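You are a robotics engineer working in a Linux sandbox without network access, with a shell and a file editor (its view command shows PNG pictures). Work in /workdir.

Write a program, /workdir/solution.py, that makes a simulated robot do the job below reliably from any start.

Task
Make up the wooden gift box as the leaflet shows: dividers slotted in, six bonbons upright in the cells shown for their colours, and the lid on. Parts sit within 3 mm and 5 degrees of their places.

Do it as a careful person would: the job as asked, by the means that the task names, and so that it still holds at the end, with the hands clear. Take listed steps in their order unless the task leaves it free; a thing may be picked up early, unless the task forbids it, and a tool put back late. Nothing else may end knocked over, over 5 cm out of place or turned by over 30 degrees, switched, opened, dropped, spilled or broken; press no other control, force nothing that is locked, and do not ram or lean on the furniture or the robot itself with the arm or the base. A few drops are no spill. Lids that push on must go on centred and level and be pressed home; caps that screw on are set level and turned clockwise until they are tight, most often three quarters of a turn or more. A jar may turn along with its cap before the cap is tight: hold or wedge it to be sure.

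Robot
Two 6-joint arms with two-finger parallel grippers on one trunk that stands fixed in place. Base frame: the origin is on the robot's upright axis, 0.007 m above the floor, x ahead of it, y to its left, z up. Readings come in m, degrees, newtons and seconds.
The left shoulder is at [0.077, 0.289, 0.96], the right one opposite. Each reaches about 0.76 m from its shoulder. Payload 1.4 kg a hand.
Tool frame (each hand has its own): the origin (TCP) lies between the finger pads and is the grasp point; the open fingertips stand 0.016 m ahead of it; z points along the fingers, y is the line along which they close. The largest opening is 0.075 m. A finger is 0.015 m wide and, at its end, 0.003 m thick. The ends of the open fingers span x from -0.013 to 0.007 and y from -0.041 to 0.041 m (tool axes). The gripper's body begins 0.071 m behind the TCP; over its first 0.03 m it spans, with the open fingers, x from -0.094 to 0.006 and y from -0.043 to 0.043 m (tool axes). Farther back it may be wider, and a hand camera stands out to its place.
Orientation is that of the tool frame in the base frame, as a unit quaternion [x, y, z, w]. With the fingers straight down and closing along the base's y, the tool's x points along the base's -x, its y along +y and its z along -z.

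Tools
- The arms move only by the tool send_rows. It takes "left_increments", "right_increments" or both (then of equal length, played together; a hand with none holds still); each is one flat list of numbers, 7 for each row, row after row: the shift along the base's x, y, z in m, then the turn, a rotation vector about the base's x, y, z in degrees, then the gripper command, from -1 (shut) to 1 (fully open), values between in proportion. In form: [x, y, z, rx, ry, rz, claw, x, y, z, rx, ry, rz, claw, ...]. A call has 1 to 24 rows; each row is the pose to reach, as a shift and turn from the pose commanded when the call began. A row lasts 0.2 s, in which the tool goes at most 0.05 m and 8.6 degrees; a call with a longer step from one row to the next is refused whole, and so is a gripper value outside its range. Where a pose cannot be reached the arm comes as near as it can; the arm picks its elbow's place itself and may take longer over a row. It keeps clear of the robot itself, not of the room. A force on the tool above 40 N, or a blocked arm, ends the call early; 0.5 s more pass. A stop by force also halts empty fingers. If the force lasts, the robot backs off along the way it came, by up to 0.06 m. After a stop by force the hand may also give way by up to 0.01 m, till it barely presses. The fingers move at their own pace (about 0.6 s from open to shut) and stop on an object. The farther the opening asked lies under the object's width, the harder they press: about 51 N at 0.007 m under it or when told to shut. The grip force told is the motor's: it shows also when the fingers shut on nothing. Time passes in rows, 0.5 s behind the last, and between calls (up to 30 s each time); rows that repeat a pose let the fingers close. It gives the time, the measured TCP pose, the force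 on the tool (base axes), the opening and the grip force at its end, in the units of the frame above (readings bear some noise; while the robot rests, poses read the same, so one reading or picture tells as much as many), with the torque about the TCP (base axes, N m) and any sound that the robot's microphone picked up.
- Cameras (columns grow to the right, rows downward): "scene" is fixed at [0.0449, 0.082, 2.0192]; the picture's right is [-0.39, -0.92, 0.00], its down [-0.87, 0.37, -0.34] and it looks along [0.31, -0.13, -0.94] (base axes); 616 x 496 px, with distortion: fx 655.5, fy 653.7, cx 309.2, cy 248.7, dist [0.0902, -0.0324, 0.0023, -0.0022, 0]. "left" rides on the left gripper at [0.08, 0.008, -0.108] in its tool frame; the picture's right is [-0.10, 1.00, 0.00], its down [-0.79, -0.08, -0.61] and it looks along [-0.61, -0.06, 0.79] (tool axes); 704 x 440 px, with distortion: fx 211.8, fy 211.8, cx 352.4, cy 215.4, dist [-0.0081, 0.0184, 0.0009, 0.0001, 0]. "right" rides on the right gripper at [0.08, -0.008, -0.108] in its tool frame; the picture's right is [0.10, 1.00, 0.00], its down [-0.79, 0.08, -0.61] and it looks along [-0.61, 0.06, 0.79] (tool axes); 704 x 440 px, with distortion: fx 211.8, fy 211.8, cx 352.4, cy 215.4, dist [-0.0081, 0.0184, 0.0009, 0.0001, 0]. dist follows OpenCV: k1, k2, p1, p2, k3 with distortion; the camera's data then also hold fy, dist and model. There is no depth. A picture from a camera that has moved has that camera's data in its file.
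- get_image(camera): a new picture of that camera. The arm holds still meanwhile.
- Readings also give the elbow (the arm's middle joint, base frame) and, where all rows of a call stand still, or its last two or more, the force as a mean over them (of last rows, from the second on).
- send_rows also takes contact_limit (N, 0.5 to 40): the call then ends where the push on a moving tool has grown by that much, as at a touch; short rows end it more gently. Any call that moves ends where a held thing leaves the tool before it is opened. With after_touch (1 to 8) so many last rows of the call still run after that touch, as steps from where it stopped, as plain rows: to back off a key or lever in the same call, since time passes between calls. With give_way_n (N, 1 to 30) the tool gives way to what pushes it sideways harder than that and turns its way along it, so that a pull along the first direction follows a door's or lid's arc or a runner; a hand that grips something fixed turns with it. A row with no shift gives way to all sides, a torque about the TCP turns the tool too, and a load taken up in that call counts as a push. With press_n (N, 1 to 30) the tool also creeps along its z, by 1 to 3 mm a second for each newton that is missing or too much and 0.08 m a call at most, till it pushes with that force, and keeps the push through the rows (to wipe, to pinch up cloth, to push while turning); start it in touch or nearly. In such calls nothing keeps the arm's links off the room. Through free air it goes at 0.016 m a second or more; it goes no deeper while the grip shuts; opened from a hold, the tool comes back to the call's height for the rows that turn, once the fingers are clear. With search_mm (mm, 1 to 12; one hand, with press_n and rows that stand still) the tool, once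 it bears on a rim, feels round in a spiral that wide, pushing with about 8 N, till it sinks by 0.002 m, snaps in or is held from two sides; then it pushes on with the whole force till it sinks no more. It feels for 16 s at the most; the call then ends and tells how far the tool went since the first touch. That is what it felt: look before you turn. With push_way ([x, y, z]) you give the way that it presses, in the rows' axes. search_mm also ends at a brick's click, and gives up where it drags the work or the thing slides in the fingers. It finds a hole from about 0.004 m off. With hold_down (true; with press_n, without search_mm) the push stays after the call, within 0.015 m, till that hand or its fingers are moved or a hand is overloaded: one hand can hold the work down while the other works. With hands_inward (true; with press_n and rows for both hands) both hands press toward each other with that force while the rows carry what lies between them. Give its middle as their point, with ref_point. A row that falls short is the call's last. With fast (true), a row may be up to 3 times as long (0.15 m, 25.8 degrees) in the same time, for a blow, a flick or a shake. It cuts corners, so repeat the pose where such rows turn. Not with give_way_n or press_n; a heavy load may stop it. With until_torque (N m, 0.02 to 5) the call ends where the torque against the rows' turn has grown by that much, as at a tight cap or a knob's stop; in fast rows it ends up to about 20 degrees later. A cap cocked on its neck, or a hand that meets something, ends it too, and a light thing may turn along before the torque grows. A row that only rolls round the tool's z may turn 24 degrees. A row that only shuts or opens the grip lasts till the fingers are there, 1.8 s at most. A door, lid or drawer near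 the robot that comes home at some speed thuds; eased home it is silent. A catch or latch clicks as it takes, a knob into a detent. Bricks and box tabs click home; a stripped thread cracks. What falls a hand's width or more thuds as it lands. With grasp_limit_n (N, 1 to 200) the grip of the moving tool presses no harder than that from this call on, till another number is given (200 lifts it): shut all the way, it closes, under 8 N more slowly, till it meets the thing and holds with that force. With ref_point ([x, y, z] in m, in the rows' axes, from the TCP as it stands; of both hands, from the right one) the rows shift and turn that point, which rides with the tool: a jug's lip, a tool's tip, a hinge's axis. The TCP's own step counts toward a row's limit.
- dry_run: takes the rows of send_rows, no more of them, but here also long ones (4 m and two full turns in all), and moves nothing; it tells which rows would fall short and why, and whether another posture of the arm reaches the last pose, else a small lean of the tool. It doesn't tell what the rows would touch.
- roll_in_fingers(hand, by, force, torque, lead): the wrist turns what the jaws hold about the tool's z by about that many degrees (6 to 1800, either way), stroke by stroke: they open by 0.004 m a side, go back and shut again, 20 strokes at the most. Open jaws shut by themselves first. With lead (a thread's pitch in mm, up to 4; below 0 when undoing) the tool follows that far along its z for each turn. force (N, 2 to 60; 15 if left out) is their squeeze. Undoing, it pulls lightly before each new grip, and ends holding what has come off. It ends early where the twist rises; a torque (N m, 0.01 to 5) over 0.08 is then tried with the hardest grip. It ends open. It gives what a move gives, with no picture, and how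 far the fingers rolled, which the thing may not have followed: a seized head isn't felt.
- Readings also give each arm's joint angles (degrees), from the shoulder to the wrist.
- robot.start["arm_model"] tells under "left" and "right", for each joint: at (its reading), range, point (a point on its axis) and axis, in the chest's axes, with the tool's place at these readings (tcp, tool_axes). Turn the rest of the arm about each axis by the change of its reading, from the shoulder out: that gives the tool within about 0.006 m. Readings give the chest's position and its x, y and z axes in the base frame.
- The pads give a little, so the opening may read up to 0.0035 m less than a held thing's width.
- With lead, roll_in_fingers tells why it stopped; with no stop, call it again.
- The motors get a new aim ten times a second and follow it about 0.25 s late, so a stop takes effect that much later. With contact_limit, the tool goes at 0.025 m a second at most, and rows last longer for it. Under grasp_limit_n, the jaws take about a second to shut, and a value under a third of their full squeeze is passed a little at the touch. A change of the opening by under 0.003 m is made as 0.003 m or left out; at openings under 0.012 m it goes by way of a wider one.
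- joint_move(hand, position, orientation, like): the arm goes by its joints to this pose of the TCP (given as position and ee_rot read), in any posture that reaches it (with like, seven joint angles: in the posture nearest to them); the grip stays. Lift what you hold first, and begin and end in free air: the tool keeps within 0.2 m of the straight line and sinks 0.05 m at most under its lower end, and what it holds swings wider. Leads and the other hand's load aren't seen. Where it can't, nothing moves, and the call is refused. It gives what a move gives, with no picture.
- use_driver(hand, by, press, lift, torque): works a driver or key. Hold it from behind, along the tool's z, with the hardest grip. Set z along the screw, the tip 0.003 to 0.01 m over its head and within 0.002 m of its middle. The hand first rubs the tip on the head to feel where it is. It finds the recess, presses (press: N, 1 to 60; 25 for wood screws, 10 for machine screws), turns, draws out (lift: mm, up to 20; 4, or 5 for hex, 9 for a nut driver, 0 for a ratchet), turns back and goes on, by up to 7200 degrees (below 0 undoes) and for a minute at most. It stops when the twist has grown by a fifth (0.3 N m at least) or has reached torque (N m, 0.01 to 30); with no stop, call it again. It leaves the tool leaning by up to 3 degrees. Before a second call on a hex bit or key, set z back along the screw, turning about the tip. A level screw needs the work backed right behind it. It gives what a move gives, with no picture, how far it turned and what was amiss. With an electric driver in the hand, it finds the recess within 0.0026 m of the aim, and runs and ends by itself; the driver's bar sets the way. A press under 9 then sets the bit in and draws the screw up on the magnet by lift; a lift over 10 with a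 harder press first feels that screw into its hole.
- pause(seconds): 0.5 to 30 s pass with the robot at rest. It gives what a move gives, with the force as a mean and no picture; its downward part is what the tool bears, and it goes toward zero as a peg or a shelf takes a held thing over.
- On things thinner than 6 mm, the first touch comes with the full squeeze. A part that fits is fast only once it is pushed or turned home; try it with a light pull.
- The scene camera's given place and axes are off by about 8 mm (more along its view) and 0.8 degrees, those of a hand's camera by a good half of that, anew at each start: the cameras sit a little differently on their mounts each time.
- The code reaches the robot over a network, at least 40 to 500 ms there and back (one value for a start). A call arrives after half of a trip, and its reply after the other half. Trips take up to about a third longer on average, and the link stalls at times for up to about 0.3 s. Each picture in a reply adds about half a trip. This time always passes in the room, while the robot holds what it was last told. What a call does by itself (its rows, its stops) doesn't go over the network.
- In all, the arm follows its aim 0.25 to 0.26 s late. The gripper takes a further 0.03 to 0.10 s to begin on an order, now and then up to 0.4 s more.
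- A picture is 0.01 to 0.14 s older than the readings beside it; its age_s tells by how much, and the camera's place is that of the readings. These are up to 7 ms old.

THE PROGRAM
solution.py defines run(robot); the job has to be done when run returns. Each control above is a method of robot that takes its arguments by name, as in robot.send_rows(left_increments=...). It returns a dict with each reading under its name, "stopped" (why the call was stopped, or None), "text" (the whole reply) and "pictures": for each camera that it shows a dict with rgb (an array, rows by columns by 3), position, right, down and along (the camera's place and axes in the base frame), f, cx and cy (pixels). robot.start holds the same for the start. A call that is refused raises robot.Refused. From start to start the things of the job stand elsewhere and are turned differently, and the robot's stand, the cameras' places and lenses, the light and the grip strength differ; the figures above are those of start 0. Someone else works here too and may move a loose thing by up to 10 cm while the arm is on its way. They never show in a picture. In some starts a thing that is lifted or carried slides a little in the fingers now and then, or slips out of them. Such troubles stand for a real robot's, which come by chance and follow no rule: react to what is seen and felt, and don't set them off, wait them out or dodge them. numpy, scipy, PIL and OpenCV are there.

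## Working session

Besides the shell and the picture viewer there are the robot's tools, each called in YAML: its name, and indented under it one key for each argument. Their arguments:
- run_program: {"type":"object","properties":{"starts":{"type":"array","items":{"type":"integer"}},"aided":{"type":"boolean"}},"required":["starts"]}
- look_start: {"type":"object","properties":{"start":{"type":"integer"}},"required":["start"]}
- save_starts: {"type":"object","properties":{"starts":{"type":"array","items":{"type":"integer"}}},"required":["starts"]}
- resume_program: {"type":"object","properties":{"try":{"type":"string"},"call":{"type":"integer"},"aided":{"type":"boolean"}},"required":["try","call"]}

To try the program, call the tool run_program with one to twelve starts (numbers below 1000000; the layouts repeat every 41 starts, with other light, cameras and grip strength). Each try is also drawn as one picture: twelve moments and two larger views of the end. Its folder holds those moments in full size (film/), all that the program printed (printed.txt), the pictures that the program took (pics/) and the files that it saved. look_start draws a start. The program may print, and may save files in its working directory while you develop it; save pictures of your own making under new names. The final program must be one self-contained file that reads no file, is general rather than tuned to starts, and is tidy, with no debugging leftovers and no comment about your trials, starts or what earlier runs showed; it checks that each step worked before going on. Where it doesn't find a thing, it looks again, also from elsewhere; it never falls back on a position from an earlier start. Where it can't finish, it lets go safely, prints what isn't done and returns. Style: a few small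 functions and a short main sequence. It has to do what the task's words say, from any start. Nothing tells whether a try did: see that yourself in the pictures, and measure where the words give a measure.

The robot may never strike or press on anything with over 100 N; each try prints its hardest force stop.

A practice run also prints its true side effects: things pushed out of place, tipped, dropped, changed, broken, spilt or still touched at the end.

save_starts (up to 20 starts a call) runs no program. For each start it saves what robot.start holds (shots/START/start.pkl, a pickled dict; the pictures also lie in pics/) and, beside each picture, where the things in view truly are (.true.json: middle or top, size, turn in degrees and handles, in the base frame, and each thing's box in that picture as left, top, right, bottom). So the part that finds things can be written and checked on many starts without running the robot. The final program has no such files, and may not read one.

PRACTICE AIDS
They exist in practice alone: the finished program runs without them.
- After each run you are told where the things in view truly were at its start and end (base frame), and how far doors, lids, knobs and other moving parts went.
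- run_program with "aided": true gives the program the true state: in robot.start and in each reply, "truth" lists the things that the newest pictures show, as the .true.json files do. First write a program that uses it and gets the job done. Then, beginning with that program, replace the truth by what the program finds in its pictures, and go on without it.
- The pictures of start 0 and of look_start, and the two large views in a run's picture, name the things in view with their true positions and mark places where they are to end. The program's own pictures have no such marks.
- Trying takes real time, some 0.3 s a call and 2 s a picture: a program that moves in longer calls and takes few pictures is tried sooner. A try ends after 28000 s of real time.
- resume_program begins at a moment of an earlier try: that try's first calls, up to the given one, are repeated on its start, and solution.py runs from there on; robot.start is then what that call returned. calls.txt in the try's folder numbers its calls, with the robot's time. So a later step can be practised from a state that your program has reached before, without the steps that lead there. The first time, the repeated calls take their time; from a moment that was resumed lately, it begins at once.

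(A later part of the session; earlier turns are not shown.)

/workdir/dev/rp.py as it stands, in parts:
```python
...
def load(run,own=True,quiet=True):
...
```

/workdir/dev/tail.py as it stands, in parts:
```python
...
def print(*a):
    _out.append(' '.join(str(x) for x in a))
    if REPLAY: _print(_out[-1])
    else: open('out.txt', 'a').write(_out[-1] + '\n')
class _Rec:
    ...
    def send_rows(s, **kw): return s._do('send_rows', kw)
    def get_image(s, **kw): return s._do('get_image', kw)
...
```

```bash
cd /workdir && cat src/g_steps.py src/h_main.py; cat dev/tail.py; cat dev/mk.sh dev/o
```

```text
# ------------------------------------------------------------------------------------- steps

ROUGHLY = (3, 3, 4, 3, 3, 3)
CLOSELY = (1.5, 1.3, 1.5, 2, 2, 1.5)
EXACTLY = (1.2, 0.9, 2.5, 2, 1.5, 0.8)
IN_FINGERS = (0.15, 0.2, 1, 0.5, 2, 0.5)


def over_the_walls(view, box):
    """The view of what lies in the box, less what its nearer walls hide."""
    eye = view.eye(box.pose)
    walls = [wall for wall in BOX.blocks[:4] if (eye - wall.mean(0))[:2] @ unit(wall.mean(0)[:2]) > -4]
    return view.without(box.pose, [grid(*wall.T) for wall in walls])


def check_grasp(hand, view):
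    """See that the thing is still in the fingers, and note if it has slid in them."""
    shape, before = hand.held.shape, hand.tool @ hand.grasp
    frame, quality = fit(view, shape, before, IN_FINGERS, pivot=hand.hold.spot)
    if colour_share(view, shape, frame) < 0.3 and quality < 0.7:
        raise Trouble(f"the {hand.held.name} is not in the hand")
    points, pixels, _ = view.project(shape, frame)
    if norm(view.pixels(before, points) - pixels, axis=1).max() > 1.5:
        hand.grasp = inv(hand.tool) @ frame


def observe(bench, hand, goal):
    whole = view = hand.look()
    before = goal.pose
    if hand.held:
        frame = hand.tool @ hand.grasp
        view = view.without(frame, hand.held.shape.hulls(view.eye(frame)))
    if not bench.find(view, goal):
        raise Trouble(f"the {goal.name} is not where it was")
    if norm(offsets_of(inv(before) @ goal.pose)) > 25:
        raise Trouble(f"the {goal.name} has been moved")
    if hand.held:
        check_grasp(hand, whole if hand.held.shape is LID else over_the_walls(whole, goal))


def steer(bench, hand, goal, offset, tolerance):
    """Bring what the hand holds, or is about to hold, to this offset from the goal."""
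    for lenience in (1, 1, 1.2, 1.4, 1.7, 2, 2):
        hand.glide(goal.pose @ offset @ inv(hand.grasp))
        observe(bench, hand, goal)
        error = offsets_of(inv(goal.pose @ offset) @ hand.tool @ hand.grasp)
        if (abs(error) / tolerance).max() < lenience:
            return
    raise Trouble(f"the hand does not come into line with the {goal.name}")


def pick(bench, thing, plan):
    hand, above = plan.hand, shift(z=22) @ plan.facing
    hand.hold, hand.grasp = plan.hold, inv(plan.hold.tool)
    hand.grip(plan.hold.width + 20)
    bench.go(hand, thing.pose @ above @ plan.hold.tool)
    observe(bench, hand, thing)
    hand.glide(thing.pose @ above @ plan.hold.tool)
    steer(bench, hand, thing, plan.facing, CLOSELY)
    hand.grip(0, thing.squeeze)
    error = offsets_of(inv(plan.hold.spot) @ plan.hold.tool @ inv(hand.tool) @ thing.pose @ plan.facing @ plan.hold.spot)
    hand.held = thing
    hand.grasp = hand.grasp @ plan.hold.spot @ displaced(error * [1, 0, 1, 0, 1, 0]) @ inv(plan.hold.spot)
    hand.glide(shift(z=16) @ hand.tool, step=6)
    check_grasp(hand, hand.look())


def let_go(hand, gap):
    thing, hand.held = hand.held, None
    thing.pose, thing.slot = hand.tool @ hand.grasp, None
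    hand.grip(hand.opening + gap, thing.squeeze)
    hand.glide(shift(z=45) @ hand.tool)


def slanted(seat, reach, inward, height, slant):
    """A pose over the seat with the edge that lies `reach` toward the camera hanging lowest."""
    return seat @ shift(inward, 0, height) @ turn(y=-slant, about=(-reach, 0, 0))


def lead(bench, hand, *offsets, step=5):
    hand.glide(*[bench.box.pose @ offset @ inv(hand.grasp) for offset in offsets], step=step)
    observe(bench, hand, bench.box)


def insert_long(bench, hand, seat):
    """Hook one end into its groove, draw it to the groove's back, and swing the other end in."""
    rim = RIM - FLOOR
    steer(bench, hand, bench.box, slanted(seat, LONG, 1.4, rim + 3, 5), EXACTLY)
    lead(bench, hand, slanted(seat, LONG, 1.4, rim - 7, 5))
    lead(bench, hand, slanted(seat, LONG, -2, rim - 7, 5), slanted(seat, LONG, -4, rim - 8, 0), step=3)
    lead(bench, hand, shift(z=-2.5) @ seat)
    let_go(hand, 14)


def insert_short(bench, hand, seat):
    """Slip the divider between the walls end first, then set its notch over the long one's."""
    rim = RIM - FLOOR
    steer(bench, hand, bench.box, slanted(seat, SHORT, 3, rim + 3, 6), ROUGHLY)
    lead(bench, hand, slanted(seat, SHORT, 3, rim - 5, 6), slanted(seat, SHORT, -2, rim - 5, 6),
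         slanted(seat, SHORT, -4, rim - 7, 0), step=4)
    steer(bench, hand, bench.box, shift(z=SLAT + 4) @ seat, EXACTLY)
    lead(bench, hand, shift(z=11) @ seat)
    lead(bench, hand, shift(z=-2.5) @ seat)
    let_go(hand, 14)


def insert_bonbon(bench, hand, seat):
    steer(bench, hand, bench.box, shift(z=20) @ seat, ROUGHLY)
    steer(bench, hand, bench.box, shift(z=0.5) @ seat, CLOSELY)
    let_go(hand, 4)


def insert_lid(bench, hand, seat):
    steer(bench, hand, bench.box, slanted(seat, 64, 2.5, PLUG + 3, 4), EXACTLY)
    lead(bench, hand, slanted(seat, 64, 2.5, 1.5, 4))
    lead(bench, hand, slanted(seat, 64, -2, 1.5, 4), slanted(seat, 64, -4, -1, 0))
    lead(bench, hand, shift(z=-2.5) @ seat)
    let_go(hand, 20)


def best_place(bench):
    """The free place for the box from which the remaining parts are put in most easily."""
    box = bench.box
    patches = grid(*PATCHES, [bench.table]).reshape(len(PATCHES[0]), -1, 3)
    under_box = (abs(moved(inv(box.pose), patches)[..., :2]) < (82, 60)).all(-1)
    room = 5 * cv2.distanceTransform(np.uint8(bench.bare | under_box), cv2.DIST_L2, 5)
    middles = patches[::2, ::2][room[::2, ::2] > 60]
    places = np.concatenate([pose(middles) @ turn(z=angle) for angle in range(0, 360, 15)])
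    rims = moved(places, dots(ring(72, 50, 0)))[..., :2] - patches[0, 0, :2]
    gaps = sample(room, rims[..., ::-1] / 5).min(1)
    places, gaps = np.concatenate([[box.pose], places[gaps > 12]]), np.r_[99, gaps[gaps > 12]]
    costs = sum(least_costs(bench.hands, part, places @ part.seat) * (0.3 if part.round else 1)
                for part in bench.parts if not part.done and part.pose is not None)
    costs += np.maximum(30 - gaps, 0) / 6 + norm(places[:, :2, 3] - box.pose[:2, 3], axis=1) / 200
    costs[1:] += 3 + least_costs(bench.hands, box, places[1:]) / 10
    return places[costs.argmin()] if costs.argmin() else None


def move_box(bench):
    place = best_place(bench)
    if place is None:
        return
    plan = best_plan(bench.hands, bench.box, place)
    hand, place = plan.hand, place @ plan.seat
    pick(bench, bench.box, plan)
    bench.go(hand, shift(z=10) @ place @ inv(hand.grasp))
    check_grasp(hand, hand.look())
    hand.glide(shift(z=-1) @ place @ inv(hand.grasp), step=3)
    let_go(hand, 14)
    bench.box.pose = bench.box.pose @ inv(plan.facing)
    observe(bench, hand, bench.box)


def put_in(bench, part):
    plan = best_plan(bench.hands, part, bench.box.pose @ part.seat)
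    hand, seat = plan.hand, part.seat @ plan.seat
    pick(bench, part, plan)
    part.slot = None
    bench.shape_rack()
    bench.go(hand, bench.box.pose @ shift(z=RIM + 12 - seat[2, 3]) @ seat @ inv(hand.grasp))
    observe(bench, hand, bench.box)
    part.insert(bench, hand, seat)
    part.done = True
    inspect(bench, hand, part)


def inspect(bench, hand, part):
    view = hand.look()
    bench.find(view, bench.box)
    frame, quality = fit(over_the_walls(view, bench.box), part.shape, bench.box.pose @ part.seat, (2, 2, 0.1, 0.1, 0.1, 1))
    return offsets_of(inv(bench.box.pose @ part.seat) @ frame), '%.2f' % quality


# --------------------------------------------------------------------------------------- job

def leaflet():
    """The parts in the order and at the places that the leaflet shows."""
    tilts = range(10, 41, 5)
    parts = [Thing("long divider", divider_shape(LONG, (-CELL_X / 2, CELL_X / 2)),
                   holds((0, 0, 8.5), 0, 3, 18, range(0, 41, 5)), shift(z=FLOOR), insert_long)]
    parts += [Thing("short divider", divider_shape(SHORT), holds((15, 0, 8.5), 0, 3, 20, tilts),
                    shift(x, 0, FLOOR) @ turn(z=90), insert_short)
              for x in (-CELL_X / 2, CELL_X / 2)]
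    for part, slot in zip(parts, RACK_SLOTS):
        part.slot = slot
    for y, row in ((CELL_Y, ("green", "brown", "pink")), (-CELL_Y, ("orange", "white", "purple"))):
        parts += [Thing(colour + " bonbon", Dome(colour), holds((0, 0, 10), 0, 28, 22, tilts),
                        shift(x, y, FLOOR), insert_bonbon, squeeze=4)
                  for x, colour in zip((CELL_X, 0, -CELL_X), row)]
    grips = holds((0, 0, 16), 0, 13.2, 25, range(15, 46, 5))
    return parts + [Thing("lid", LID, grips, shift(z=RIM - PLUG), insert_lid)]


def run(robot):
    bench = Bench(robot, leaflet())
    survey(bench)
    for part in bench.parts[:3]:
        part.pose = bench.rack.pose @ part.slot
    move_box(bench)
    for part in bench.parts:
        put_in(bench, part)


# ---- development only
import pickle as _pk, traceback as _tb, time as _time
np.set_printoptions(precision=1, suppress=True, linewidth=200)
REPLAY = False; _print = print; _out = []
def print(*a):
    _out.append(' '.join(str(x) for x in a))
    if REPLAY: _print(_out[-1])
    else: open('out.txt', 'a').write(_out[-1] + '\n')
class _Rec:
    def __init__(s, r): s.r = r; s.start = r.start; s.Refused = r.Refused; s.log = []; s.n = 0; s.truth = {}; s.t = 0
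    def _do(s, name, kw):
        o = getattr(s.r, name)(**kw); s.n += 1
        c = dict(o)
        if c.get('pictures'): c['pictures'] = {k: {a: b for a, b in p.items() if a != 'rgb'} for k, p in c['pictures'].items()}
        s.log.append((name, kw, c)); s.t = o.get('t', s.t)
        if name == 'get_image': s.truth = o.get('truth', [])
        else:
            s.last = o; t = o['text']
            if o['stopped'] or 'reach' in t or 'sound' in t or 'heard' in t or 'thud' in t or 'click' in t: print('   #%d TEXT' % s.n, [l for l in t.split('\n') if not l.startswith(('left_', 'right_', 'chest', 't:'))])
        return o
    def send_rows(s, **kw): return s._do('send_rows', kw)
    def get_image(s, **kw): return s._do('get_image', kw)
    def pause(s, **kw): return s._do('pause', kw)
_run = run
def run(robot):
    global REC
    REC = _Rec(robot); t0 = _time.process_time()
    try: _run(REC)
    except Exception: print(_tb.format_exc())
    print('END calls', REC.n, 'pics', sum(l[0] == 'get_image' for l in REC.log), 't', REC.t, 'cpu %.0f' % (_time.process_time() - t0))
    _print('\n'.join(l[-160:] for l in _out if l[:1] != ' ')[-300:])
    if not REPLAY: _pk.dump((robot.start, REC.log), open('log.pkl', 'wb'))
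def _tp(t): return pose(np.array(t['centre']) * 1e3) @ turn(z=t['yaw'])
def _true(name, near):
    c = [t for t in REC.truth if name in t['name'] and (name != 'box' or t['name'] == 'wooden gift box')]
    return min(c, key=lambda t: norm(_tp(t)[:3, 3] - near[:3, 3])) if c else None
def _wrap(name, before=None, after=None):
    if name not in globals(): return
    f = globals()[name]
    def g(*a, **k):
        if before: before(*a, **k)
        r = f(*a, **k)
        if after: after(r, *a, **k)
        return r
    globals()[name] = g
_Q = {}
def _inbox(bench, thing, frame):
    b, p = _true('box', bench.box.pose), _true(thing.name, frame)
    if not (b and p): return ''
    B = _tp(b) @ shift(z=-20); B = B @ turn(z=180 * round(heading(inv(B) @ bench.box.pose) / 180))
    h = 12.5 if thing.round else 14 if thing.name == 'lid' else 9
    return 'T%s %s' % (moved(inv(B @ _Q.get('seat', thing.seat)), [_tp(p)[:3, 3]])[0] - [0, 0, h], p['tilt'])
def _obs(r, bench, hand, goal, *a, **k):
    f = hand.tool @ hand.grasp
    q = lambda t: '%.2f' % max([x[1] for x in _Q.get(id(t.shape), [(0, 0)])])
    F = np.array(REC.last[hand.name + '_wrist_force']).round().astype(int)
    if hand.held and goal is bench.box:
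        print('  #%d' % REC.n, offsets_of(inv(goal.pose @ _Q['seat']) @ f), _inbox(bench, hand.held, f), 'q', q(goal), q(hand.held), 'slid', offsets_of(_Q['hold'] @ hand.grasp)[[0, 2, 4]], 'F%d' % F[2], 'w%.1f' % hand.opening)
    else: print('  #%d' % REC.n, goal.name, offsets_of(inv(goal.pose @ _Q['facing']) @ f), 'q', q(goal), 'F', F, 'z %.1f' % (goal.pose[2, 3] - bench.table))
def _pick(bench, thing, plan):
    _Q.update(facing=plan.facing, hold=plan.hold.tool, seat=plan.seat if thing.seat is None else thing.seat @ plan.seat)
    print(' PICK #%d' % REC.n, thing.name, plan.hand.name, 'at', thing.pose[:3, 3], 'tilt %.0f yaw %.0f' % (180 - lean(plan.hold.tool), heading(thing.pose @ plan.facing @ plan.hold.tool)), 'to yaw %.0f' % heading(bench.box.pose @ _Q['seat'] @ plan.hold.tool))
def _fit(r, view, shape, *a, **k):
    if _Q.get('view') is not view:
        for key in [key for key in _Q if isinstance(key, int)]: del _Q[key]
    _Q['view'] = view; _Q.setdefault(id(shape), []).append(r)
    if REPLAY: FITS.setdefault(view.picture['n'], [view]).append((shape, *r))
FITS = {}
_wrap('observe', after=_obs); _wrap('pick', before=_pick); _wrap('fit', after=_fit)
_wrap('best_place', after=lambda r, b, *a: print(' PLACE', offsets_of(b.box.pose), '->', None if r is None else offsets_of(r)))
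_wrap('survey', after=lambda r, b, *a: print(' SURVEY #%d table %.1f' % (REC.n, b.table), [h.errors for h in b.hands], 'missing', [p.name for p in b.parts if p.pose is None and p.slot is None]))
_wrap('inspect', after=lambda r, b, h, p: print(' INSPECT #%d' % REC.n, p.name, r, _inbox(b, p, b.box.pose @ p.seat)))
cd /workdir; cat src/*.py $1 dev/tail.py > solution.py; python3 -c "import solution"
#!/bin/sh
grep -v '^    [^#]\|^  File\|^$\|^Traceback' /workdir/runs/*$1/out.txt | sed 's/  */ /g; s/\[ /[/g; s/\. /.0 /g; s/ \]/]/g'
```

```bash
cd /workdir && ls runs | tail -8; ls runs/012_start5 runs/012_start5/film | head -40; dev/o 012_start5 | tail -42; cat dev/rp.py
```

```text
010_start20
010_start5
011_start20
011_start5
012_start20
012_start25
012_start5
012_start7
runs/012_start5:
calls.txt
film
film.png
log.pkl
out.txt
pics
printed.txt
solution.py

runs/012_start5/film:
00_0s.png
01_19s.png
02_43s.png
03_58s.png
04_88s.png
05_108s.png
06_128s.png
07_155s.png
08_189s.png
09_213s.png
10_255s.png
11_290s.png
 #34 [1.0 1.0 49.0 -0.2 -0.5 -0.4] T[1.4 1.4 49.0] 0 q 0.00 0.79 slid [-1.6 -0.2 -0.2] F0 w2.0
 #36 [-0.7 -0.6 41.6 -0.3 -4.3 -0.3] T[-0.7 -0.7 41.0] 4 q 0.00 0.76 slid [-1.6 -0.2 -0.2] F0 w2.0
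 #38 [0.2 -1.1 43.6 -0.3 -4.7 -0.1] T[-0.0 -1.4 43.0] 4 q 0.00 0.76 slid [-1.6 -0.2 -0.2] F-1 w2.0
 #40 [-0.5 -1.1 43.8 -0.3 -4.7 -0.1] T[-0.7 -0.7 44.0] 4 q 0.00 0.76 slid [-1.6 -0.2 -0.2] F-2 w2.0
 #42 [0.0 -1.1 44.1 -0.3 -4.7 -0.1] T[-0.0 -1.4 44.0] 4 q 0.00 0.77 slid [-1.6 -0.2 -0.2] F-1 w2.0
 #44 [1.0 -0.7 35.1 -0.3 -4.9 -0.3] T[0.0 0.0 35.] 5 q 0.00 0.73 slid [-1.6 -0.2 -0.2] F0 w2.0
 #46 [-0.2 -0.1 28.1 -0.1 -0.3 -0.0] T[-0.0 -0.0 28.] 0 q 0.00 0.71 slid [-1.6 -0.2 -0.2] F0 w2.0
 #48 [0.5 -0.1 0.3 -0.2 -0.2 -0.1] T[0.7 0.7 0.0] 0 q 0.00 0.68 slid [-1.6 -0.2 -0.2] F12 w2.0
 INSPECT #51 long divider (array([-0.4, -0.0 , -0.0 , 0.1, -0.0 , -0.0]), '0.83') T[0.7 0.7 0.0] 0
 PICK #51 short divider left at [326.7 243.1 748.7] tilt 20 yaw -17 to yaw -133
 #54 short divider [2.6 0.4 20.3 1.1 -0.3 0.6] q 0.89 F [0 0 1] z 13.6
 #57 short divider [-0.9 1.3 1.0 -0.6 0.5 0.1] q 0.88 F [0 0 1] z 13.9
 #63 [-2.2 1.7 50.5 0.5 -0.2 0.8] T[-2.4 1.9 51.0] 0 q 0.00 0.79 slid [0.5 -0.2 -0.1] F0 w2.0
 #65 [3.9 0.2 43.3 0.2 -5.3 -0.1] T[2.5 1.1 44.0] 5 q 0.00 0.83 slid [0.5 -0.2 -0.1] F0 w2.0
 #67 [0.1 -0.4 28.6 0.0 -0.7 -0.9] T[-1.4 -0.2 29.0] 1 q 0.00 0.83 slid [0.5 -0.2 -0.1] F0 w2.0
 #69 [1.1 0.9 23.1 0.0 -0.3 -0.3] T[0.1 1.1 24.0] 0 q 0.00 0.87 slid [0.5 -0.2 -0.1] F1 w2.0
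 #71 [1.1 0.9 23.1 0.0 -0.3 -0.3] T[0.1 1.1 24.0] 0 q 0.00 0.90 slid [0.5 -0.2 -0.1] F0 w2.0
 #73 [1.1 0.6 22.8 0.0 -0.3 -0.3] T[0.1 1.1 23.0] 0 q 0.00 0.83 slid [0.5 -0.2 -0.1] F1 w2.0
 #75 [0.8 -0.1 11.8 -0.2 -1.3 -0.2] T[-0.6 0.5 13.0] 0 q 0.00 0.91 slid [0.8 -0.6 -1.3] F1 w2.0
 #77 [0.5 -0.1 -0.3 -0.1 -0.6 -0.2] T[-0.6 0.5 1.0] 1 q 0.00 0.69 slid [0.8 -0.6 -1.3] F6 w2.0
 INSPECT #80 short divider (array([0.1, 0.1, -0.0 , -0.1, 0.0 , -0.6]), '0.97') T[-0.6 0.5 0.0] 0
 PICK #80 short divider left at [315.0 204.9 748.7] tilt 20 yaw -17 to yaw -132
 #84 short divider [1.7 -2.3 20.0 0.7 -0.1 -0.0] q 0.96 F [0 -1 1] z 13.8
 #87 short divider [0.4 1.0 -0.7 0.2 0.2 0.4] q 0.77 F [0 0 1] z 13.7
 #93 [-0.6 0.3 47.6 0.2 0.2 0.0] T[-0.7 1.0 48.0] 0 q 0.00 0.85 slid [-0.8 1.3 0.1] F1 w2.0
 #95 [3.3 0.1 42.8 0.2 -5.5 -0.1] T[2.1 0.9 43.0] 5 q 0.00 0.87 slid [-0.8 1.3 0.1] F1 w2.0
 #97 [-0.1 0.4 29.0 -0.1 -1.0 1.3] T[0.3 0.3 29.0] 1 q 0.00 0.88 slid [-0.8 1.3 0.1] F0 w2.0
 #99 [1.0 -0.4 22.6 -0.0 -0.4 0.2] T[0.3 0.3 23.0] 0 q 0.00 0.90 slid [-0.8 1.3 0.1] F1 w2.0
 #101 [0.1 -0.3 10.7 -0.3 -0.1 0.2] T[-0.4 1.0 11.0] 0 q 0.00 0.83 slid [-0.8 1.3 0.1] F1 w2.0
 #103 [0.1 0.6 -0.2 0.0 -0.1 0.1] T[0.3 0.3 0.0] 0 q 0.00 0.75 slid [-0.8 1.3 0.1] F8 w2.0
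 INSPECT #106 short divider (array([-0.7, 0.6, -0.0 , -0.1, 0.0 , -0.1]), '0.97') T[0.3 0.3 0.0] 0
 PICK #106 green bonbon right at [383.5 -210.3 742.8] tilt 20 yaw 4 to yaw 136
 #111 green bonbon [1.3 0.4 22.5 0.0 0.2 0.4] q 1.00 F [-1 0 0] z 5.9
 #114 green bonbon [-0.2 0.6 0.7 -0.1 0.3 0.3] q 1.00 F [-1 0 -1] z 5.4
 #120 [-2.1 0.5 44.9 -0.6 0.4 -0.7] T[-2.3 1.6 45.5] 2 q 0.00 0.74 slid [-0.2 -0.5 -0.1] F1 w27.7
 #122 [-1.3 0.2 21.8 -0.2 0.2 -0.4] T[-1.6 0.8 21.5] 1 q 0.00 0.90 slid [-0.2 -0.5 -0.1] F1 w27.7
 #124 [-1.4 -0.6 2.1 -0.5 0.1 -0.3] T[-1.6 -0.6 2.5] 1 q 0.00 0.90 slid [-0.2 -0.5 -0.1] F2 w27.7
 #126 [-1.4 -0.6 1.9 -0.5 0.1 -0.3] T[-1.6 -0.6 2.5] 1 q 0.00 0.86 slid [-0.2 -0.5 -0.1] F0 w27.7
 INSPECT #129 green bonbon (array([4.4, 1.4, 0.0 , -0.0 , 0.0 , -0.0]), '0.15') T[-2.3 -1.3 -0.5] 0
 PICK #129 brown bonbon right at [314.5 -157.0 748.5] tilt 20 yaw 1 to yaw 47
<run_path>.Trouble: the brown bonbon has been moved
END calls 133 pics 53 t 289.8 cpu 18
"""replay: python3 dev/rp.py RUN [own] [n n n ...] -> sheet of the fits in those calls"""
import sys,glob,pickle,json,os,cv2,numpy as np
def load(run,own=True,quiet=True):
    d=glob.glob(f'/workdir/runs/*{run}')[0];G={}
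    src=open(d+'/solution.py').read() if own else ''.join(open(f).read() for f in sorted(glob.glob('/workdir/src/*.py'))+['/workdir/dev/tail.py'])
    exec(compile(src,'sol','exec'),G);G['REPLAY']=True
    if quiet: G['_print']=lambda *a:0
    start,log=pickle.load(open(d+'/log.pkl','rb'));files=[f for f in sorted(glob.glob(d+'/pics/*.png'),key=lambda f:int(os.path.basename(f).split('_')[0])) if '/000_' not in f]
    idx={i+1:f for i,f in zip([i for i,l in enumerate(log) if l[0]=='get_image'],files)}
    class R:
        Refused=RuntimeError;n=0;stop=1e9
        def do(s,name,kw):
            if s.n>=min(len(log),s.stop) or log[s.n][0]!=name: raise SystemExit
            o=dict(log[s.n][2]);s.n+=1
            if name=='get_image': o['pictures']={k:{**p,'n':s.n,'rgb':cv2.imread(idx[s.n])[...,::-1].copy()} for k,p in o['pictures'].items()}
            return o
        def send_rows(s,**kw): return s.do('send_rows',kw)
        def get_image(s,**kw): return s.do('get_image',kw)
        def pause(s,**kw): return s.do('pause',kw)
    r=R();r.start=start;r.log=log;r.idx=idx;return G,r
def play(G,r,stop=1e9):
    r.stop=stop
    try: G['run'](r)
    except SystemExit: pass
def show(G,r,ns,k=2,box=(182,20,522,270),cols=2):
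    ims=[]
    for n in ns:
        n=min([m for m in r.idx if m>=n] or [max(r.idx)])
        im=cv2.resize(cv2.imread(r.idx[n]),None,fx=k,fy=k,interpolation=cv2.INTER_CUBIC);txt=str(n)
        if n in G['FITS'] and not os.environ.get('RAW'):
            v,*F=G['FITS'][n];best={}
            for s,T,q in F:
                if q>best.get(id(s),(0,0,-1))[2]: best[id(s)]=(s,T,q)
            for (s,T,q),col in zip(best.values(),[(0,255,0),(255,0,255),(255,255,0),(0,255,255)]*9):
                txt+=' %.2f'%q
                try:
                    for u in v.project(s,T)[1]: cv2.circle(im,tuple(int(round(a)) for a in (u+.5)*k-.5),int(k>=3),col,-1)
                except Exception: pass
        im=im[int(box[1]*k):int(box[3]*k),int(box[0]*k):int(box[2]*k)].copy();cv2.putText(im,txt,(3,16),0,.55,(0,255,255),2);ims.append(im)
    while len(ims)%cols: ims.append(ims[0]*0)
    cv2.imwrite('/workdir/tmp/a.png',np.vstack([np.hstack(ims[i:i+cols]) for i in range(0,len(ims),cols)]))
if __name__=='__main__':
    G,r=load(sys.argv[1],not os.environ.get('NEW'),not os.environ.get('NEW'));ns=[int(a) for a in sys.argv[2:]]
    if not os.environ.get('RAW'): play(G,r,max(ns)+4 if ns else 1e9)
    if ns: show(G,r,ns,*eval(os.environ.get('V','()')))
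```

```bash
cd /workdir && V='(3,(222,40,482,240),2)' python3 dev/rp.py 012_start5 120 122 126 129 && grep -n -A3 "12[5-9]" runs/012_start5/calls.txt | head -20; python3 - <<'E'
import pickle
s,l=pickle.load(open('/workdir/runs/012_start5/log.pkl','rb'))
for i in range(122,129):
    n,k,o=l[i]
    if n=='send_rows': print(i+1,o['right_position'],o['right_wrist_force'],o['right_gripper_width'],o['right_grip_force'],k.get('grasp_limit_n'),k['right_increments'][-1])
E
```

```text
53:53 127.9 s send_rows
54:54 128.4 s get_image
55-55 130.1 s send_rows
56-56 132.2 s send_rows
57-57 132.6 s get_image
--
125:125 267.9 s send_rows
126:126 268.3 s get_image
127:127 270.2 s send_rows
128:128 273.1 s send_rows
129:129 273.5 s get_image
130-130 280.3 s send_rows
131-131 285.1 s send_rows
132-132 289.8 s send_rows
123 [0.2725, 0.0599, 0.7824] [0.2, 0.1, 1.7] 0.0277 3.6 None -1.0
125 [0.2722, 0.0602, 0.7823] [-1.9, -1.5, 0.0] 0.0277 4.2 None -1.0
127 [0.273, 0.0599, 0.7823] [-0.7, -1.0, 2.4] 0.0312 0.0 4 -0.15466666666666673
128 [0.2724, 0.0585, 0.8239] [-0.5, 0.5, -1.9] 0.0312 0.0 None -0.15466666666666673
```

View /workdir/tmp/a.png

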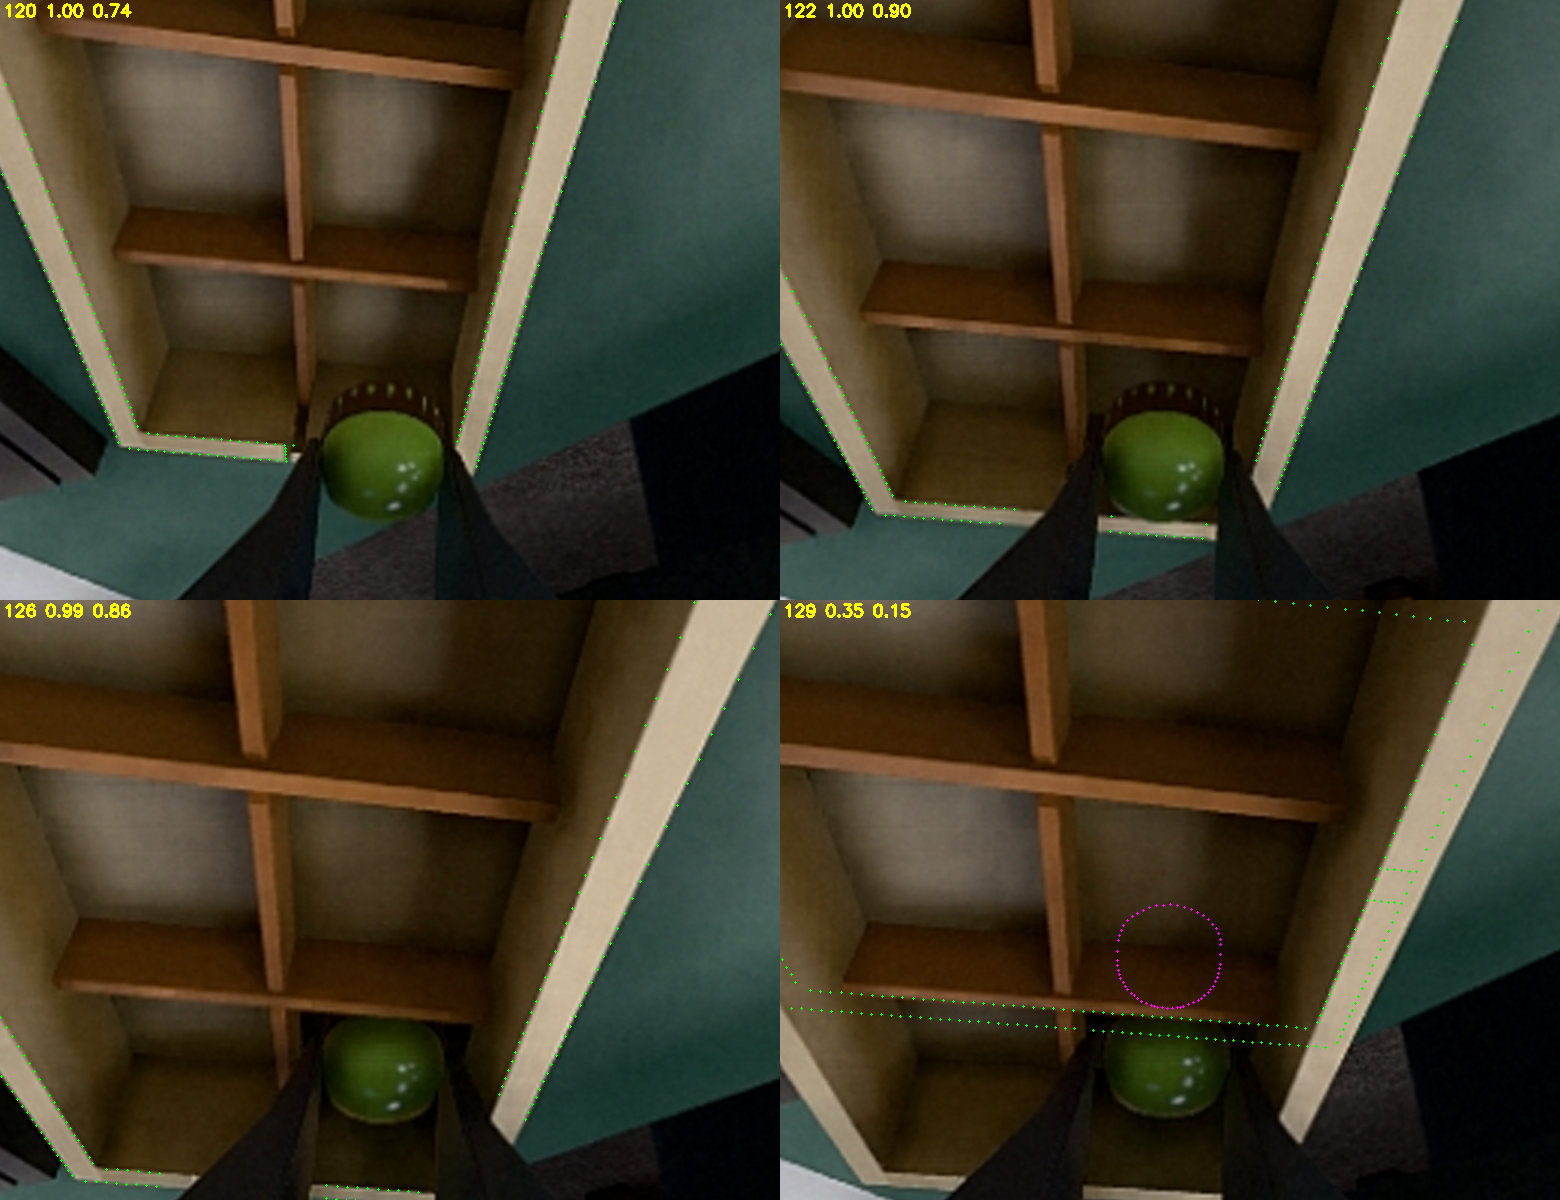

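```bash
cd /workdir && cat > solution.py <<'E'
def run(robot):
    def g(o, n=3, dz=0, **k):
        rows=[]
        for i in range(n): rows+=[0,0,dz*(i+1)/n,0,0,0,o/37.5-1]
        r=robot.send_rows(right_increments=rows, **k)
        print(o, r['right_gripper_width'], r['right_grip_force'], r['right_position'])
    def t():
        print([(x['name'][:9],x['centre'],x['tilt']) for x in robot.get_image(camera='right')['truth'] if 'green' in x['name'] or x['name']=='wooden gift box'])
    t()
    g(29.3); g(29.3); g(33); g(29.8); g(26.5); g(29.5); g(0); g(0); g(28.8); g(0); g(0); g(29.6); g(29.6,8,0.03); t()
    g(40); g(36); g(37); g(38); g(29.6)
E
dev/o 012_start20 | tail -14; dev/o 012_start7 | tail -22;  dev/o 012_start25 | tail -6
```

```text
 #71 [0.2 0.5 11.1 0.4 0.0 0.3] T[0.1 0.6 12.0] 0 q 0.00 0.68 slid [-1.2 1.2 -0.2] F1 w2.0
 #73 [-0.3 -0.4 0.3 0.2 0.2 0.3] T[-0.1 -0.4 1.0] 0 q 0.00 0.69 slid [-1.2 1.2 -0.2] F0 w2.0
 INSPECT #76 short divider (array([0.4, 0.3, -0.0 , 0.0 , -0.0 , -0.1]), '0.78') T[-0.1 -0.4 0.0] 0
 PICK #76 short divider left at [365.0 152.9 741.7] tilt 20 yaw -4 to yaw 13
 #79 short divider [-1.1 -1.4 21.8 0.9 -0.4 0.3] q 0.45 F [1 1 2] z 12.9
 #82 short divider [-0.6 -3.5 1.7 1.4 0.6 -0.1] q 0.73 F [-2 0 0] z 12.9
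 #84 short divider [-1.9 -2.7 -0.4 1.0 0.7 0.1] q 0.70 F [0 -1 5] z 12.8
 #86 short divider [-2.1 -2.7 0.3 -0.5 0.9 0.5] q 0.63 F [-1 -2 3] z 12.6
 #88 short divider [-1.9 -2.9 0.3 -0.6 0.9 0.7] q 0.60 F [-2 0 5] z 12.5
 #90 short divider [-1.7 -2.9 0.1 -1.0 1.0 0.8] q 0.56 F [-4 -1 4] z 12.8
 #92 short divider [-1.7 -2.8 0.4 -0.9 1.0 0.4] q 0.53 F [-2 0 5] z 12.4
 #94 short divider [-1.6 -2.7 0.4 -1.2 1.2 0.5] q 0.50 F [0 -2 4] z 12.6
<run_path>.Trouble: the hand does not come into line with the short divider
END calls 94 pics 40 t 166.4 cpu 20
 #61 [-1.2 4.1 49.2 0.7 -0.0 0.7] T[-2.0 4.4 50.0] 1 q 0.00 0.97 slid [-0.5 -0.1 0.1] F1 w2.0
 #63 [2.6 -1.9 39.2 0.1 -5.1 -0.1] T[0.8 -2.2 40.0] 5 q 0.00 1.00 slid [-0.5 -0.1 0.1] F-1 w2.0
 #65 [0.1 1.7 30.1 0.0 -0.3 0.9] T[-1.1 1.6 31.0] 1 q 0.00 1.00 slid [-0.5 -0.1 0.1] F-1 w2.0
 #67 [0.7 -0.1 24.1 0.0 0.0 0.4] T[0.1 -0.3 25.0] 0 q 0.00 0.92 slid [-0.5 -0.1 0.1] F0 w2.0
 #69 [0.0 -0.4 12.2 0.1 0.3 0.4] T[-1.3 -0.6 13.0] 0 q 0.00 0.91 slid [-0.5 -0.1 0.1] F0 w2.0
 #71 [0.8 0.2 -0.6 0.1 0.4 0.3] T[-0.7 0.3 0.0] 0 q 0.00 1.00 slid [-0.5 -0.1 0.1] F0 w2.0
 INSPECT #74 short divider (array([0.5, -0.2, 0.0 , -0.0 , -0.0 , 0.2]), '0.97') T[-0.7 0.3 0.0] 0
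 PICK #74 short divider left at [386.9 168.3 743.3] tilt 25 yaw 28 to yaw -58
 #78 short divider [0.2 -2.8 22.2 -1.3 0.4 -0.5] q 0.96 F [0 0 1] z 12.7
 #81 short divider [-0.1 0.3 0.1 1.0 0.3 0.0] q 0.96 F [-1 1 2] z 13.2
 #87 [1.4 0.4 49.2 0.5 -0.6 0.1] T[-1.0 0.8 50.0] 0 q 0.00 0.99 slid [0.2 -0.2 -0.9] F0 w2.0
 #89 [0.7 0.3 39.1 -0.1 -5.3 0.0] T[-2.3 0.5 40.0] 4 q 0.00 1.00 slid [0.2 -0.2 -0.9] F-1 w2.0
 #91 [0.5 0.3 34.4 -0.3 -1.4 0.2] T[-2.3 0.5 35.0] 1 q 0.00 0.99 slid [0.2 -0.2 -0.9] F3 w2.0
 #93 [0.7 0.5 31.6 0.2 2.5 0.3] T[-0.1 0.3 32.0] 4 q 0.00 0.99 slid [-0.5 1.5 2.3] F9 w2.0
 #95 [1.6 0.5 29.3 1.0 1.4 0.4] T[-0.1 0.3 30.0] 6 q 0.00 0.87 slid [-0.8 2.5 3.9] F13 w2.0
 #97 [2.3 0.6 26.3 0.5 1.1 0.6] T[-0.1 0.3 28.0] 9 q 0.00 0.81 slid [-1.1 3.5 5.6] F8 w2.0
 #99 [2.8 0.5 24.7 0.2 0.1 0.5] T[-0.1 0.3 27.0] 11 q 0.00 0.67 slid [-1.3 4.1 6.7] F10 w2.0
 #101 [2.9 0.5 25.0 0.2 -0.3 0.3] T[-0.1 0.3 27.0] 11 q 0.00 0.64 slid [-1.4 4.6 7.5] F8 w2.0
 #103 [3.0 0.4 25.4 0.2 -0.4 0.2] T[-0.1 0.3 27.0] 11 q 0.00 0.69 slid [-1.5 5.2 8.5] F7 w2.0
 #105 [3.0 0.4 25.8 0.1 0.2 0.2] T[0.4 1.1 27.0] 11 q 0.00 0.56 slid [-1.8 6.1 10.2] F10 w2.0
<run_path>.Trouble: the hand does not come into line with the box
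END calls 105 pics 44 t 171.1 cpu 16
 #84 [0.9 1.8 39.4 0.4 -5.7 -0.2] T[0.1 2.0 40.0] 6 q 0.00 0.79 slid [0.2 1.1 0.3] F0 w2.0
 #86 [-0.2 -3.8 30.1 -0.4 -0.9 -1.0] T[-0.8 -4.2 31.0] 1 q 0.00 0.75 slid [0.2 1.1 0.3] F0 w2.0
 #88 [0.3 -0.5 23.9 0.0 -0.4 0.1] T[-0.2 -1.1 24.0] 0 q 0.00 0.84 slid [0.2 1.1 0.3] F1 w2.0
 #90 [-0.2 0.8 12.0 0.2 -0.3 0.1] T[-0.5 0.3 13.0] 0 q 0.00 0.78 slid [0.2 1.1 0.3] F1 w2.0
<run_path>.Trouble: too little of it is in view
END calls 92 pics 38 t 165.2 cpu 16
```

resume_program:
  try: "012_start5"
  call: 126
  aided: true

```text
start 5: the program ran to its end; ended at 300 s after 20 calls; force stops 0; side effects: none; picture: runs/013_start5/film.png
truly, at the start (base frame, m): wooden gift box middle [0.311, 0.053, 0.766], turned -44.0 degrees; long divider middle [0.338, 0.277, 0.767], turned -18.0 degrees; short divider middle [0.326, 0.239, 0.767], turned -18.0 degrees; short divider middle [0.313, 0.201, 0.767], turned -18.0 degrees; brown bonbon middle [0.31, -0.164, 0.763], turned 97.0 degrees; purple bonbon middle [0.368, -0.157, 0.763], turned 97.0 degrees; green bonbon middle [0.375, -0.214, 0.763], turned 97.0 degrees; orange bonbon middle [0.425, -0.149, 0.763], turned 97.0 degrees; pink bonbon middle [0.432, -0.207, 0.763], turned 97.0 degrees; white bonbon middle [0.49, -0.199, 0.763], turned 97.0 degrees; gift box lid middle [0.493, 0.142, 0.76], turned 110.0 degrees; yellow bonbon middle [0.317, -0.221, 0.763], turned 97.0 degrees; slat rack middle [0.326, 0.239, 0.755], turned -108.0 degrees; bonbon dish middle [0.4, -0.182, 0.75], turned -83.0 degrees; blue bonbon middle [0.483, -0.142, 0.763], turned 97.0 degrees
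truly, at the end (base frame, m): wooden gift box middle [0.315, 0.058, 0.766], turned -43.0 degrees; long divider middle [0.316, 0.058, 0.76], turned -43.0 degrees; short divider middle [0.332, 0.043, 0.76], turned -134.0 degrees; short divider middle [0.299, 0.073, 0.76], turned -133.0 degrees; brown bonbon middle [0.31, -0.164, 0.763], turned 97.0 degrees; purple bonbon middle [0.368, -0.157, 0.763], turned 97.0 degrees; green bonbon middle [0.269, 0.073, 0.764], turned -126.0 degrees; orange bonbon middle [0.425, -0.149, 0.763], turned 97.0 degrees; pink bonbon middle [0.432, -0.207, 0.763], turned 97.0 degrees; white bonbon middle [0.49, -0.199, 0.763], turned 97.0 degrees; gift box lid middle [0.493, 0.142, 0.76], turned 110.0 degrees; slat rack middle [0.327, 0.242, 0.755], turned -108.0 degrees; bonbon dish middle [0.4, -0.182, 0.75], turned -83.0 degrees; yellow bonbon middle [0.317, -0.222, 0.763], turned 97.0 degrees; blue bonbon middle [0.483, -0.142, 0.763], turned 97.0 degrees; price rail middle [0.569, 0.586, 0.772], turned 2.0 degrees
[('wooden gi', [0.316, 0.059, 0.766], 0), ('green bon', [0.27, 0.073, 0.766], 1)]
29.3 0.0277 3.1 [0.2722, 0.0601, 0.7823]
29.3 0.0277 3.6 [0.2722, 0.0601, 0.7823]
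33 0.0315 0.1 [0.2726, 0.0601, 0.7823]
29.8 0.0286 1.4 [0.2722, 0.0605, 0.7824]
26.5 0.0273 4.3 [0.2717, 0.061, 0.7823]
29.5 0.0304 0.0 [0.2719, 0.061, 0.7824]
0 0.0273 5.2 [0.2719, 0.061, 0.7824]
0 0.0273 5.1 [0.2719, 0.061, 0.7824]
28.8 0.0273 4.7 [0.2719, 0.061, 0.7824]
0 0.0273 4.3 [0.2719, 0.061, 0.7824]
0 0.0273 4.7 [0.2719, 0.061, 0.7824]
29.6 0.0301 0.0 [0.2718, 0.0602, 0.7814]
29.6 0.0301 0.0 [0.2717, 0.0607, 0.8083]
[('wooden gi', [0.315, 0.058, 0.766], 0), ('green bon', [0.269, 0.073, 0.764], 0)]
40 0.0403 0.1 [0.2716, 0.0602, 0.8084]
36 0.0363 0.0 [0.2723, 0.0608, 0.8097]
37 0.0363 0.1 [0.2723, 0.0608, 0.8097]
38 0.0392 0.1 [0.2724, 0.0608, 0.8096]
29.6 0.0301 0.0 [0.2724, 0.0604, 0.8097]
```

```bash
cd /workdir && V='(2.2,(172,0,532,250),2)' python3 dev/rp.py 012_start20 79 82 && cp tmp/a.png tmp/b.png && V='(2.2,(172,0,532,250),2)' python3 dev/rp.py 012_start25 92 92 && cp tmp/a.png tmp/c.png; V='(2.2,(172,0,532,250),2)' python3 dev/rp.py 012_start7 81 89 && python3 -c "
import cv2,numpy as np
cv2.imwrite('tmp/a.png',np.vstack([cv2.imread('tmp/%s.png'%c) for c in 'bac']))"; tail -30 runs/012_start25/out.txt | grep -A1 File | tail -12
```

```text
    check_grasp(hand, whole if hand.held.shape is LID else over_the_walls(whole, goal))
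--
  File "solution.py", line 785, in check_grasp
    frame, quality = fit(view, shape, before, IN_FINGERS, pivot=hand.hold.spot)
--
  File "solution.py", line 1011, in g
    r = f(*a, **k)
  File "solution.py", line 387, in fit
    points, pixels, normals = view.project(shape, frames(offsets))
--
  File "solution.py", line 346, in project
    raise Trouble("too little of it is in view")
```

View /workdir/tmp/a.png

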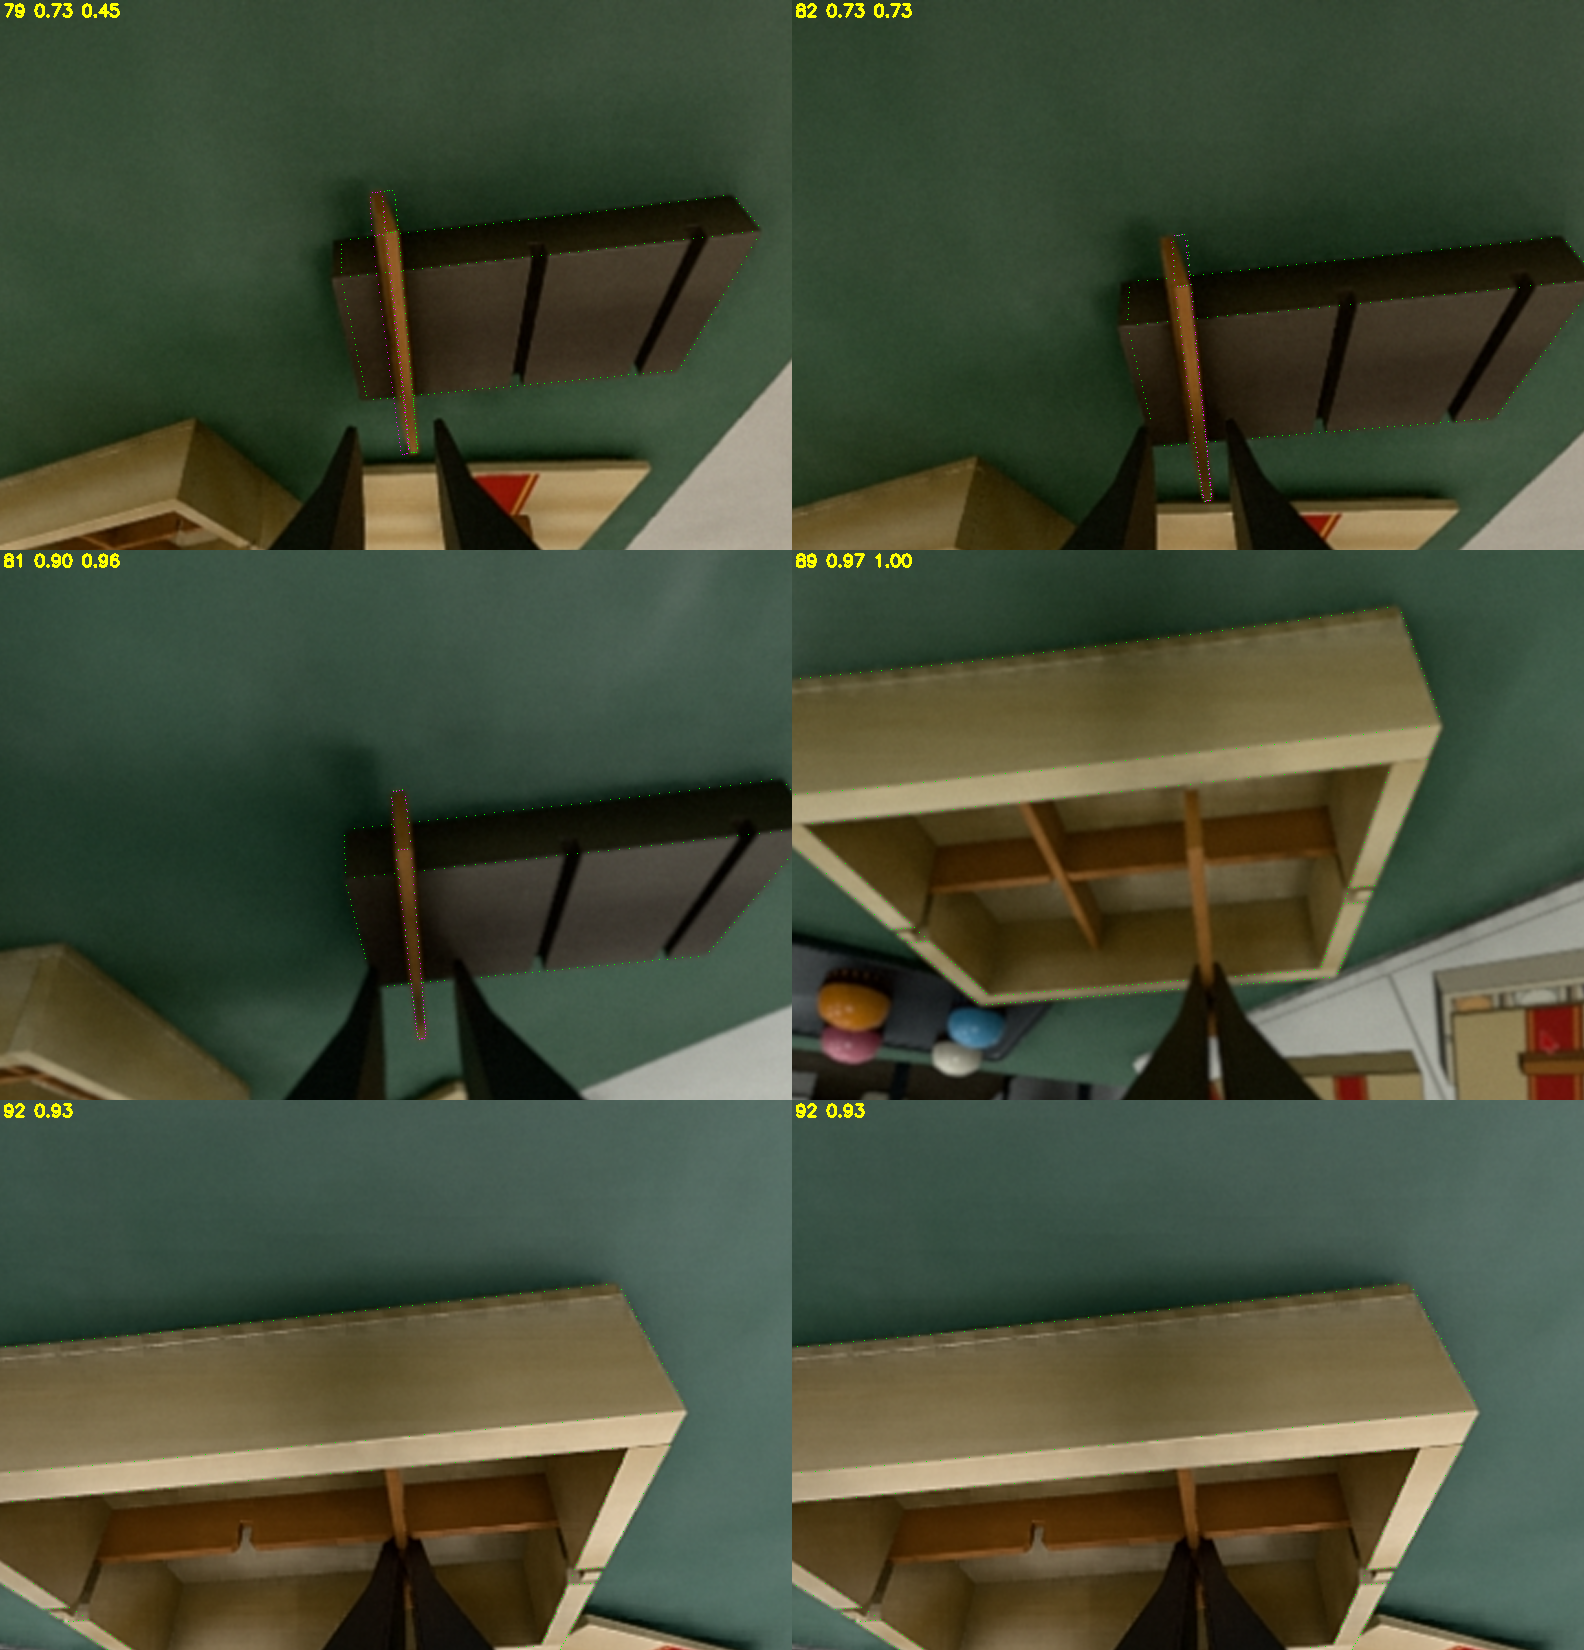

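```bash
cd /workdir && python3 - <<'E'
import json,glob
ys=[]
for s in range(41):
    f=glob.glob(f'shots/{s}/**/*scene*.true.json',recursive=True)
    if not f: continue
    t=json.load(open(f[0])); t=t if isinstance(t,list) else t.get('things',t)
    b=[x for x in t if x['name']=='wooden gift box']
    if b: ys.append(round(b[0]['yaw']))
print(sorted(ys)); print(b[0]); print([x['name'] for x in t])
E
cat dev/ed.py; ls tmp | head -50; ls pics | head
```

```text
[-180, -178, -174, -169, -166, -161, -160, -147, -138, -127, -96, -95, -89, -89, -56, -44, -41, -25, -7, -2, 8, 18, 37, 47, 49, 69, 86, 89, 96, 103, 104, 104, 116, 121, 129, 139, 153, 168, 172, 174, 178]
{'name': 'wooden gift box', 'centre': [0.533, 0.038, 0.75], 'size': [0.144, 0.101, 0.04], 'yaw': 178.0, 'tilt': 0, 'foot_top_z': [0.73, 0.77], 'box': [271, 230, 353, 293]}
['wooden gift box', 'long divider', 'short divider', 'short divider', 'brown bonbon', 'purple bonbon', 'green bonbon', 'orange bonbon', 'pink bonbon', 'white bonbon', 'gift box lid', 'yellow bonbon', 'slat rack', 'bonbon dish', 'blue bonbon']
def sub(f,*pairs):
    p='/workdir/'+(f if '/' in f else 'src/'+[x for x in __import__('os').listdir('/workdir/src') if x.startswith(f+'_')][0]);s=open(p).read()
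    for a,b in zip(pairs[::2],pairs[1::2]):
        if isinstance(a,tuple):
            i=s.index(a[0]);j=s.index(a[1],i+1) if a[1] else len(s);s=s[:i]+b+s[j:]
        else:
            assert a in s,a
            s=s.replace(a,b)
    open(p,'w').write(s)
a.png
b.png
boxobs.pkl
c.png
fq.pkl
leaf.py
m0.png
m1.png
stats.py
```

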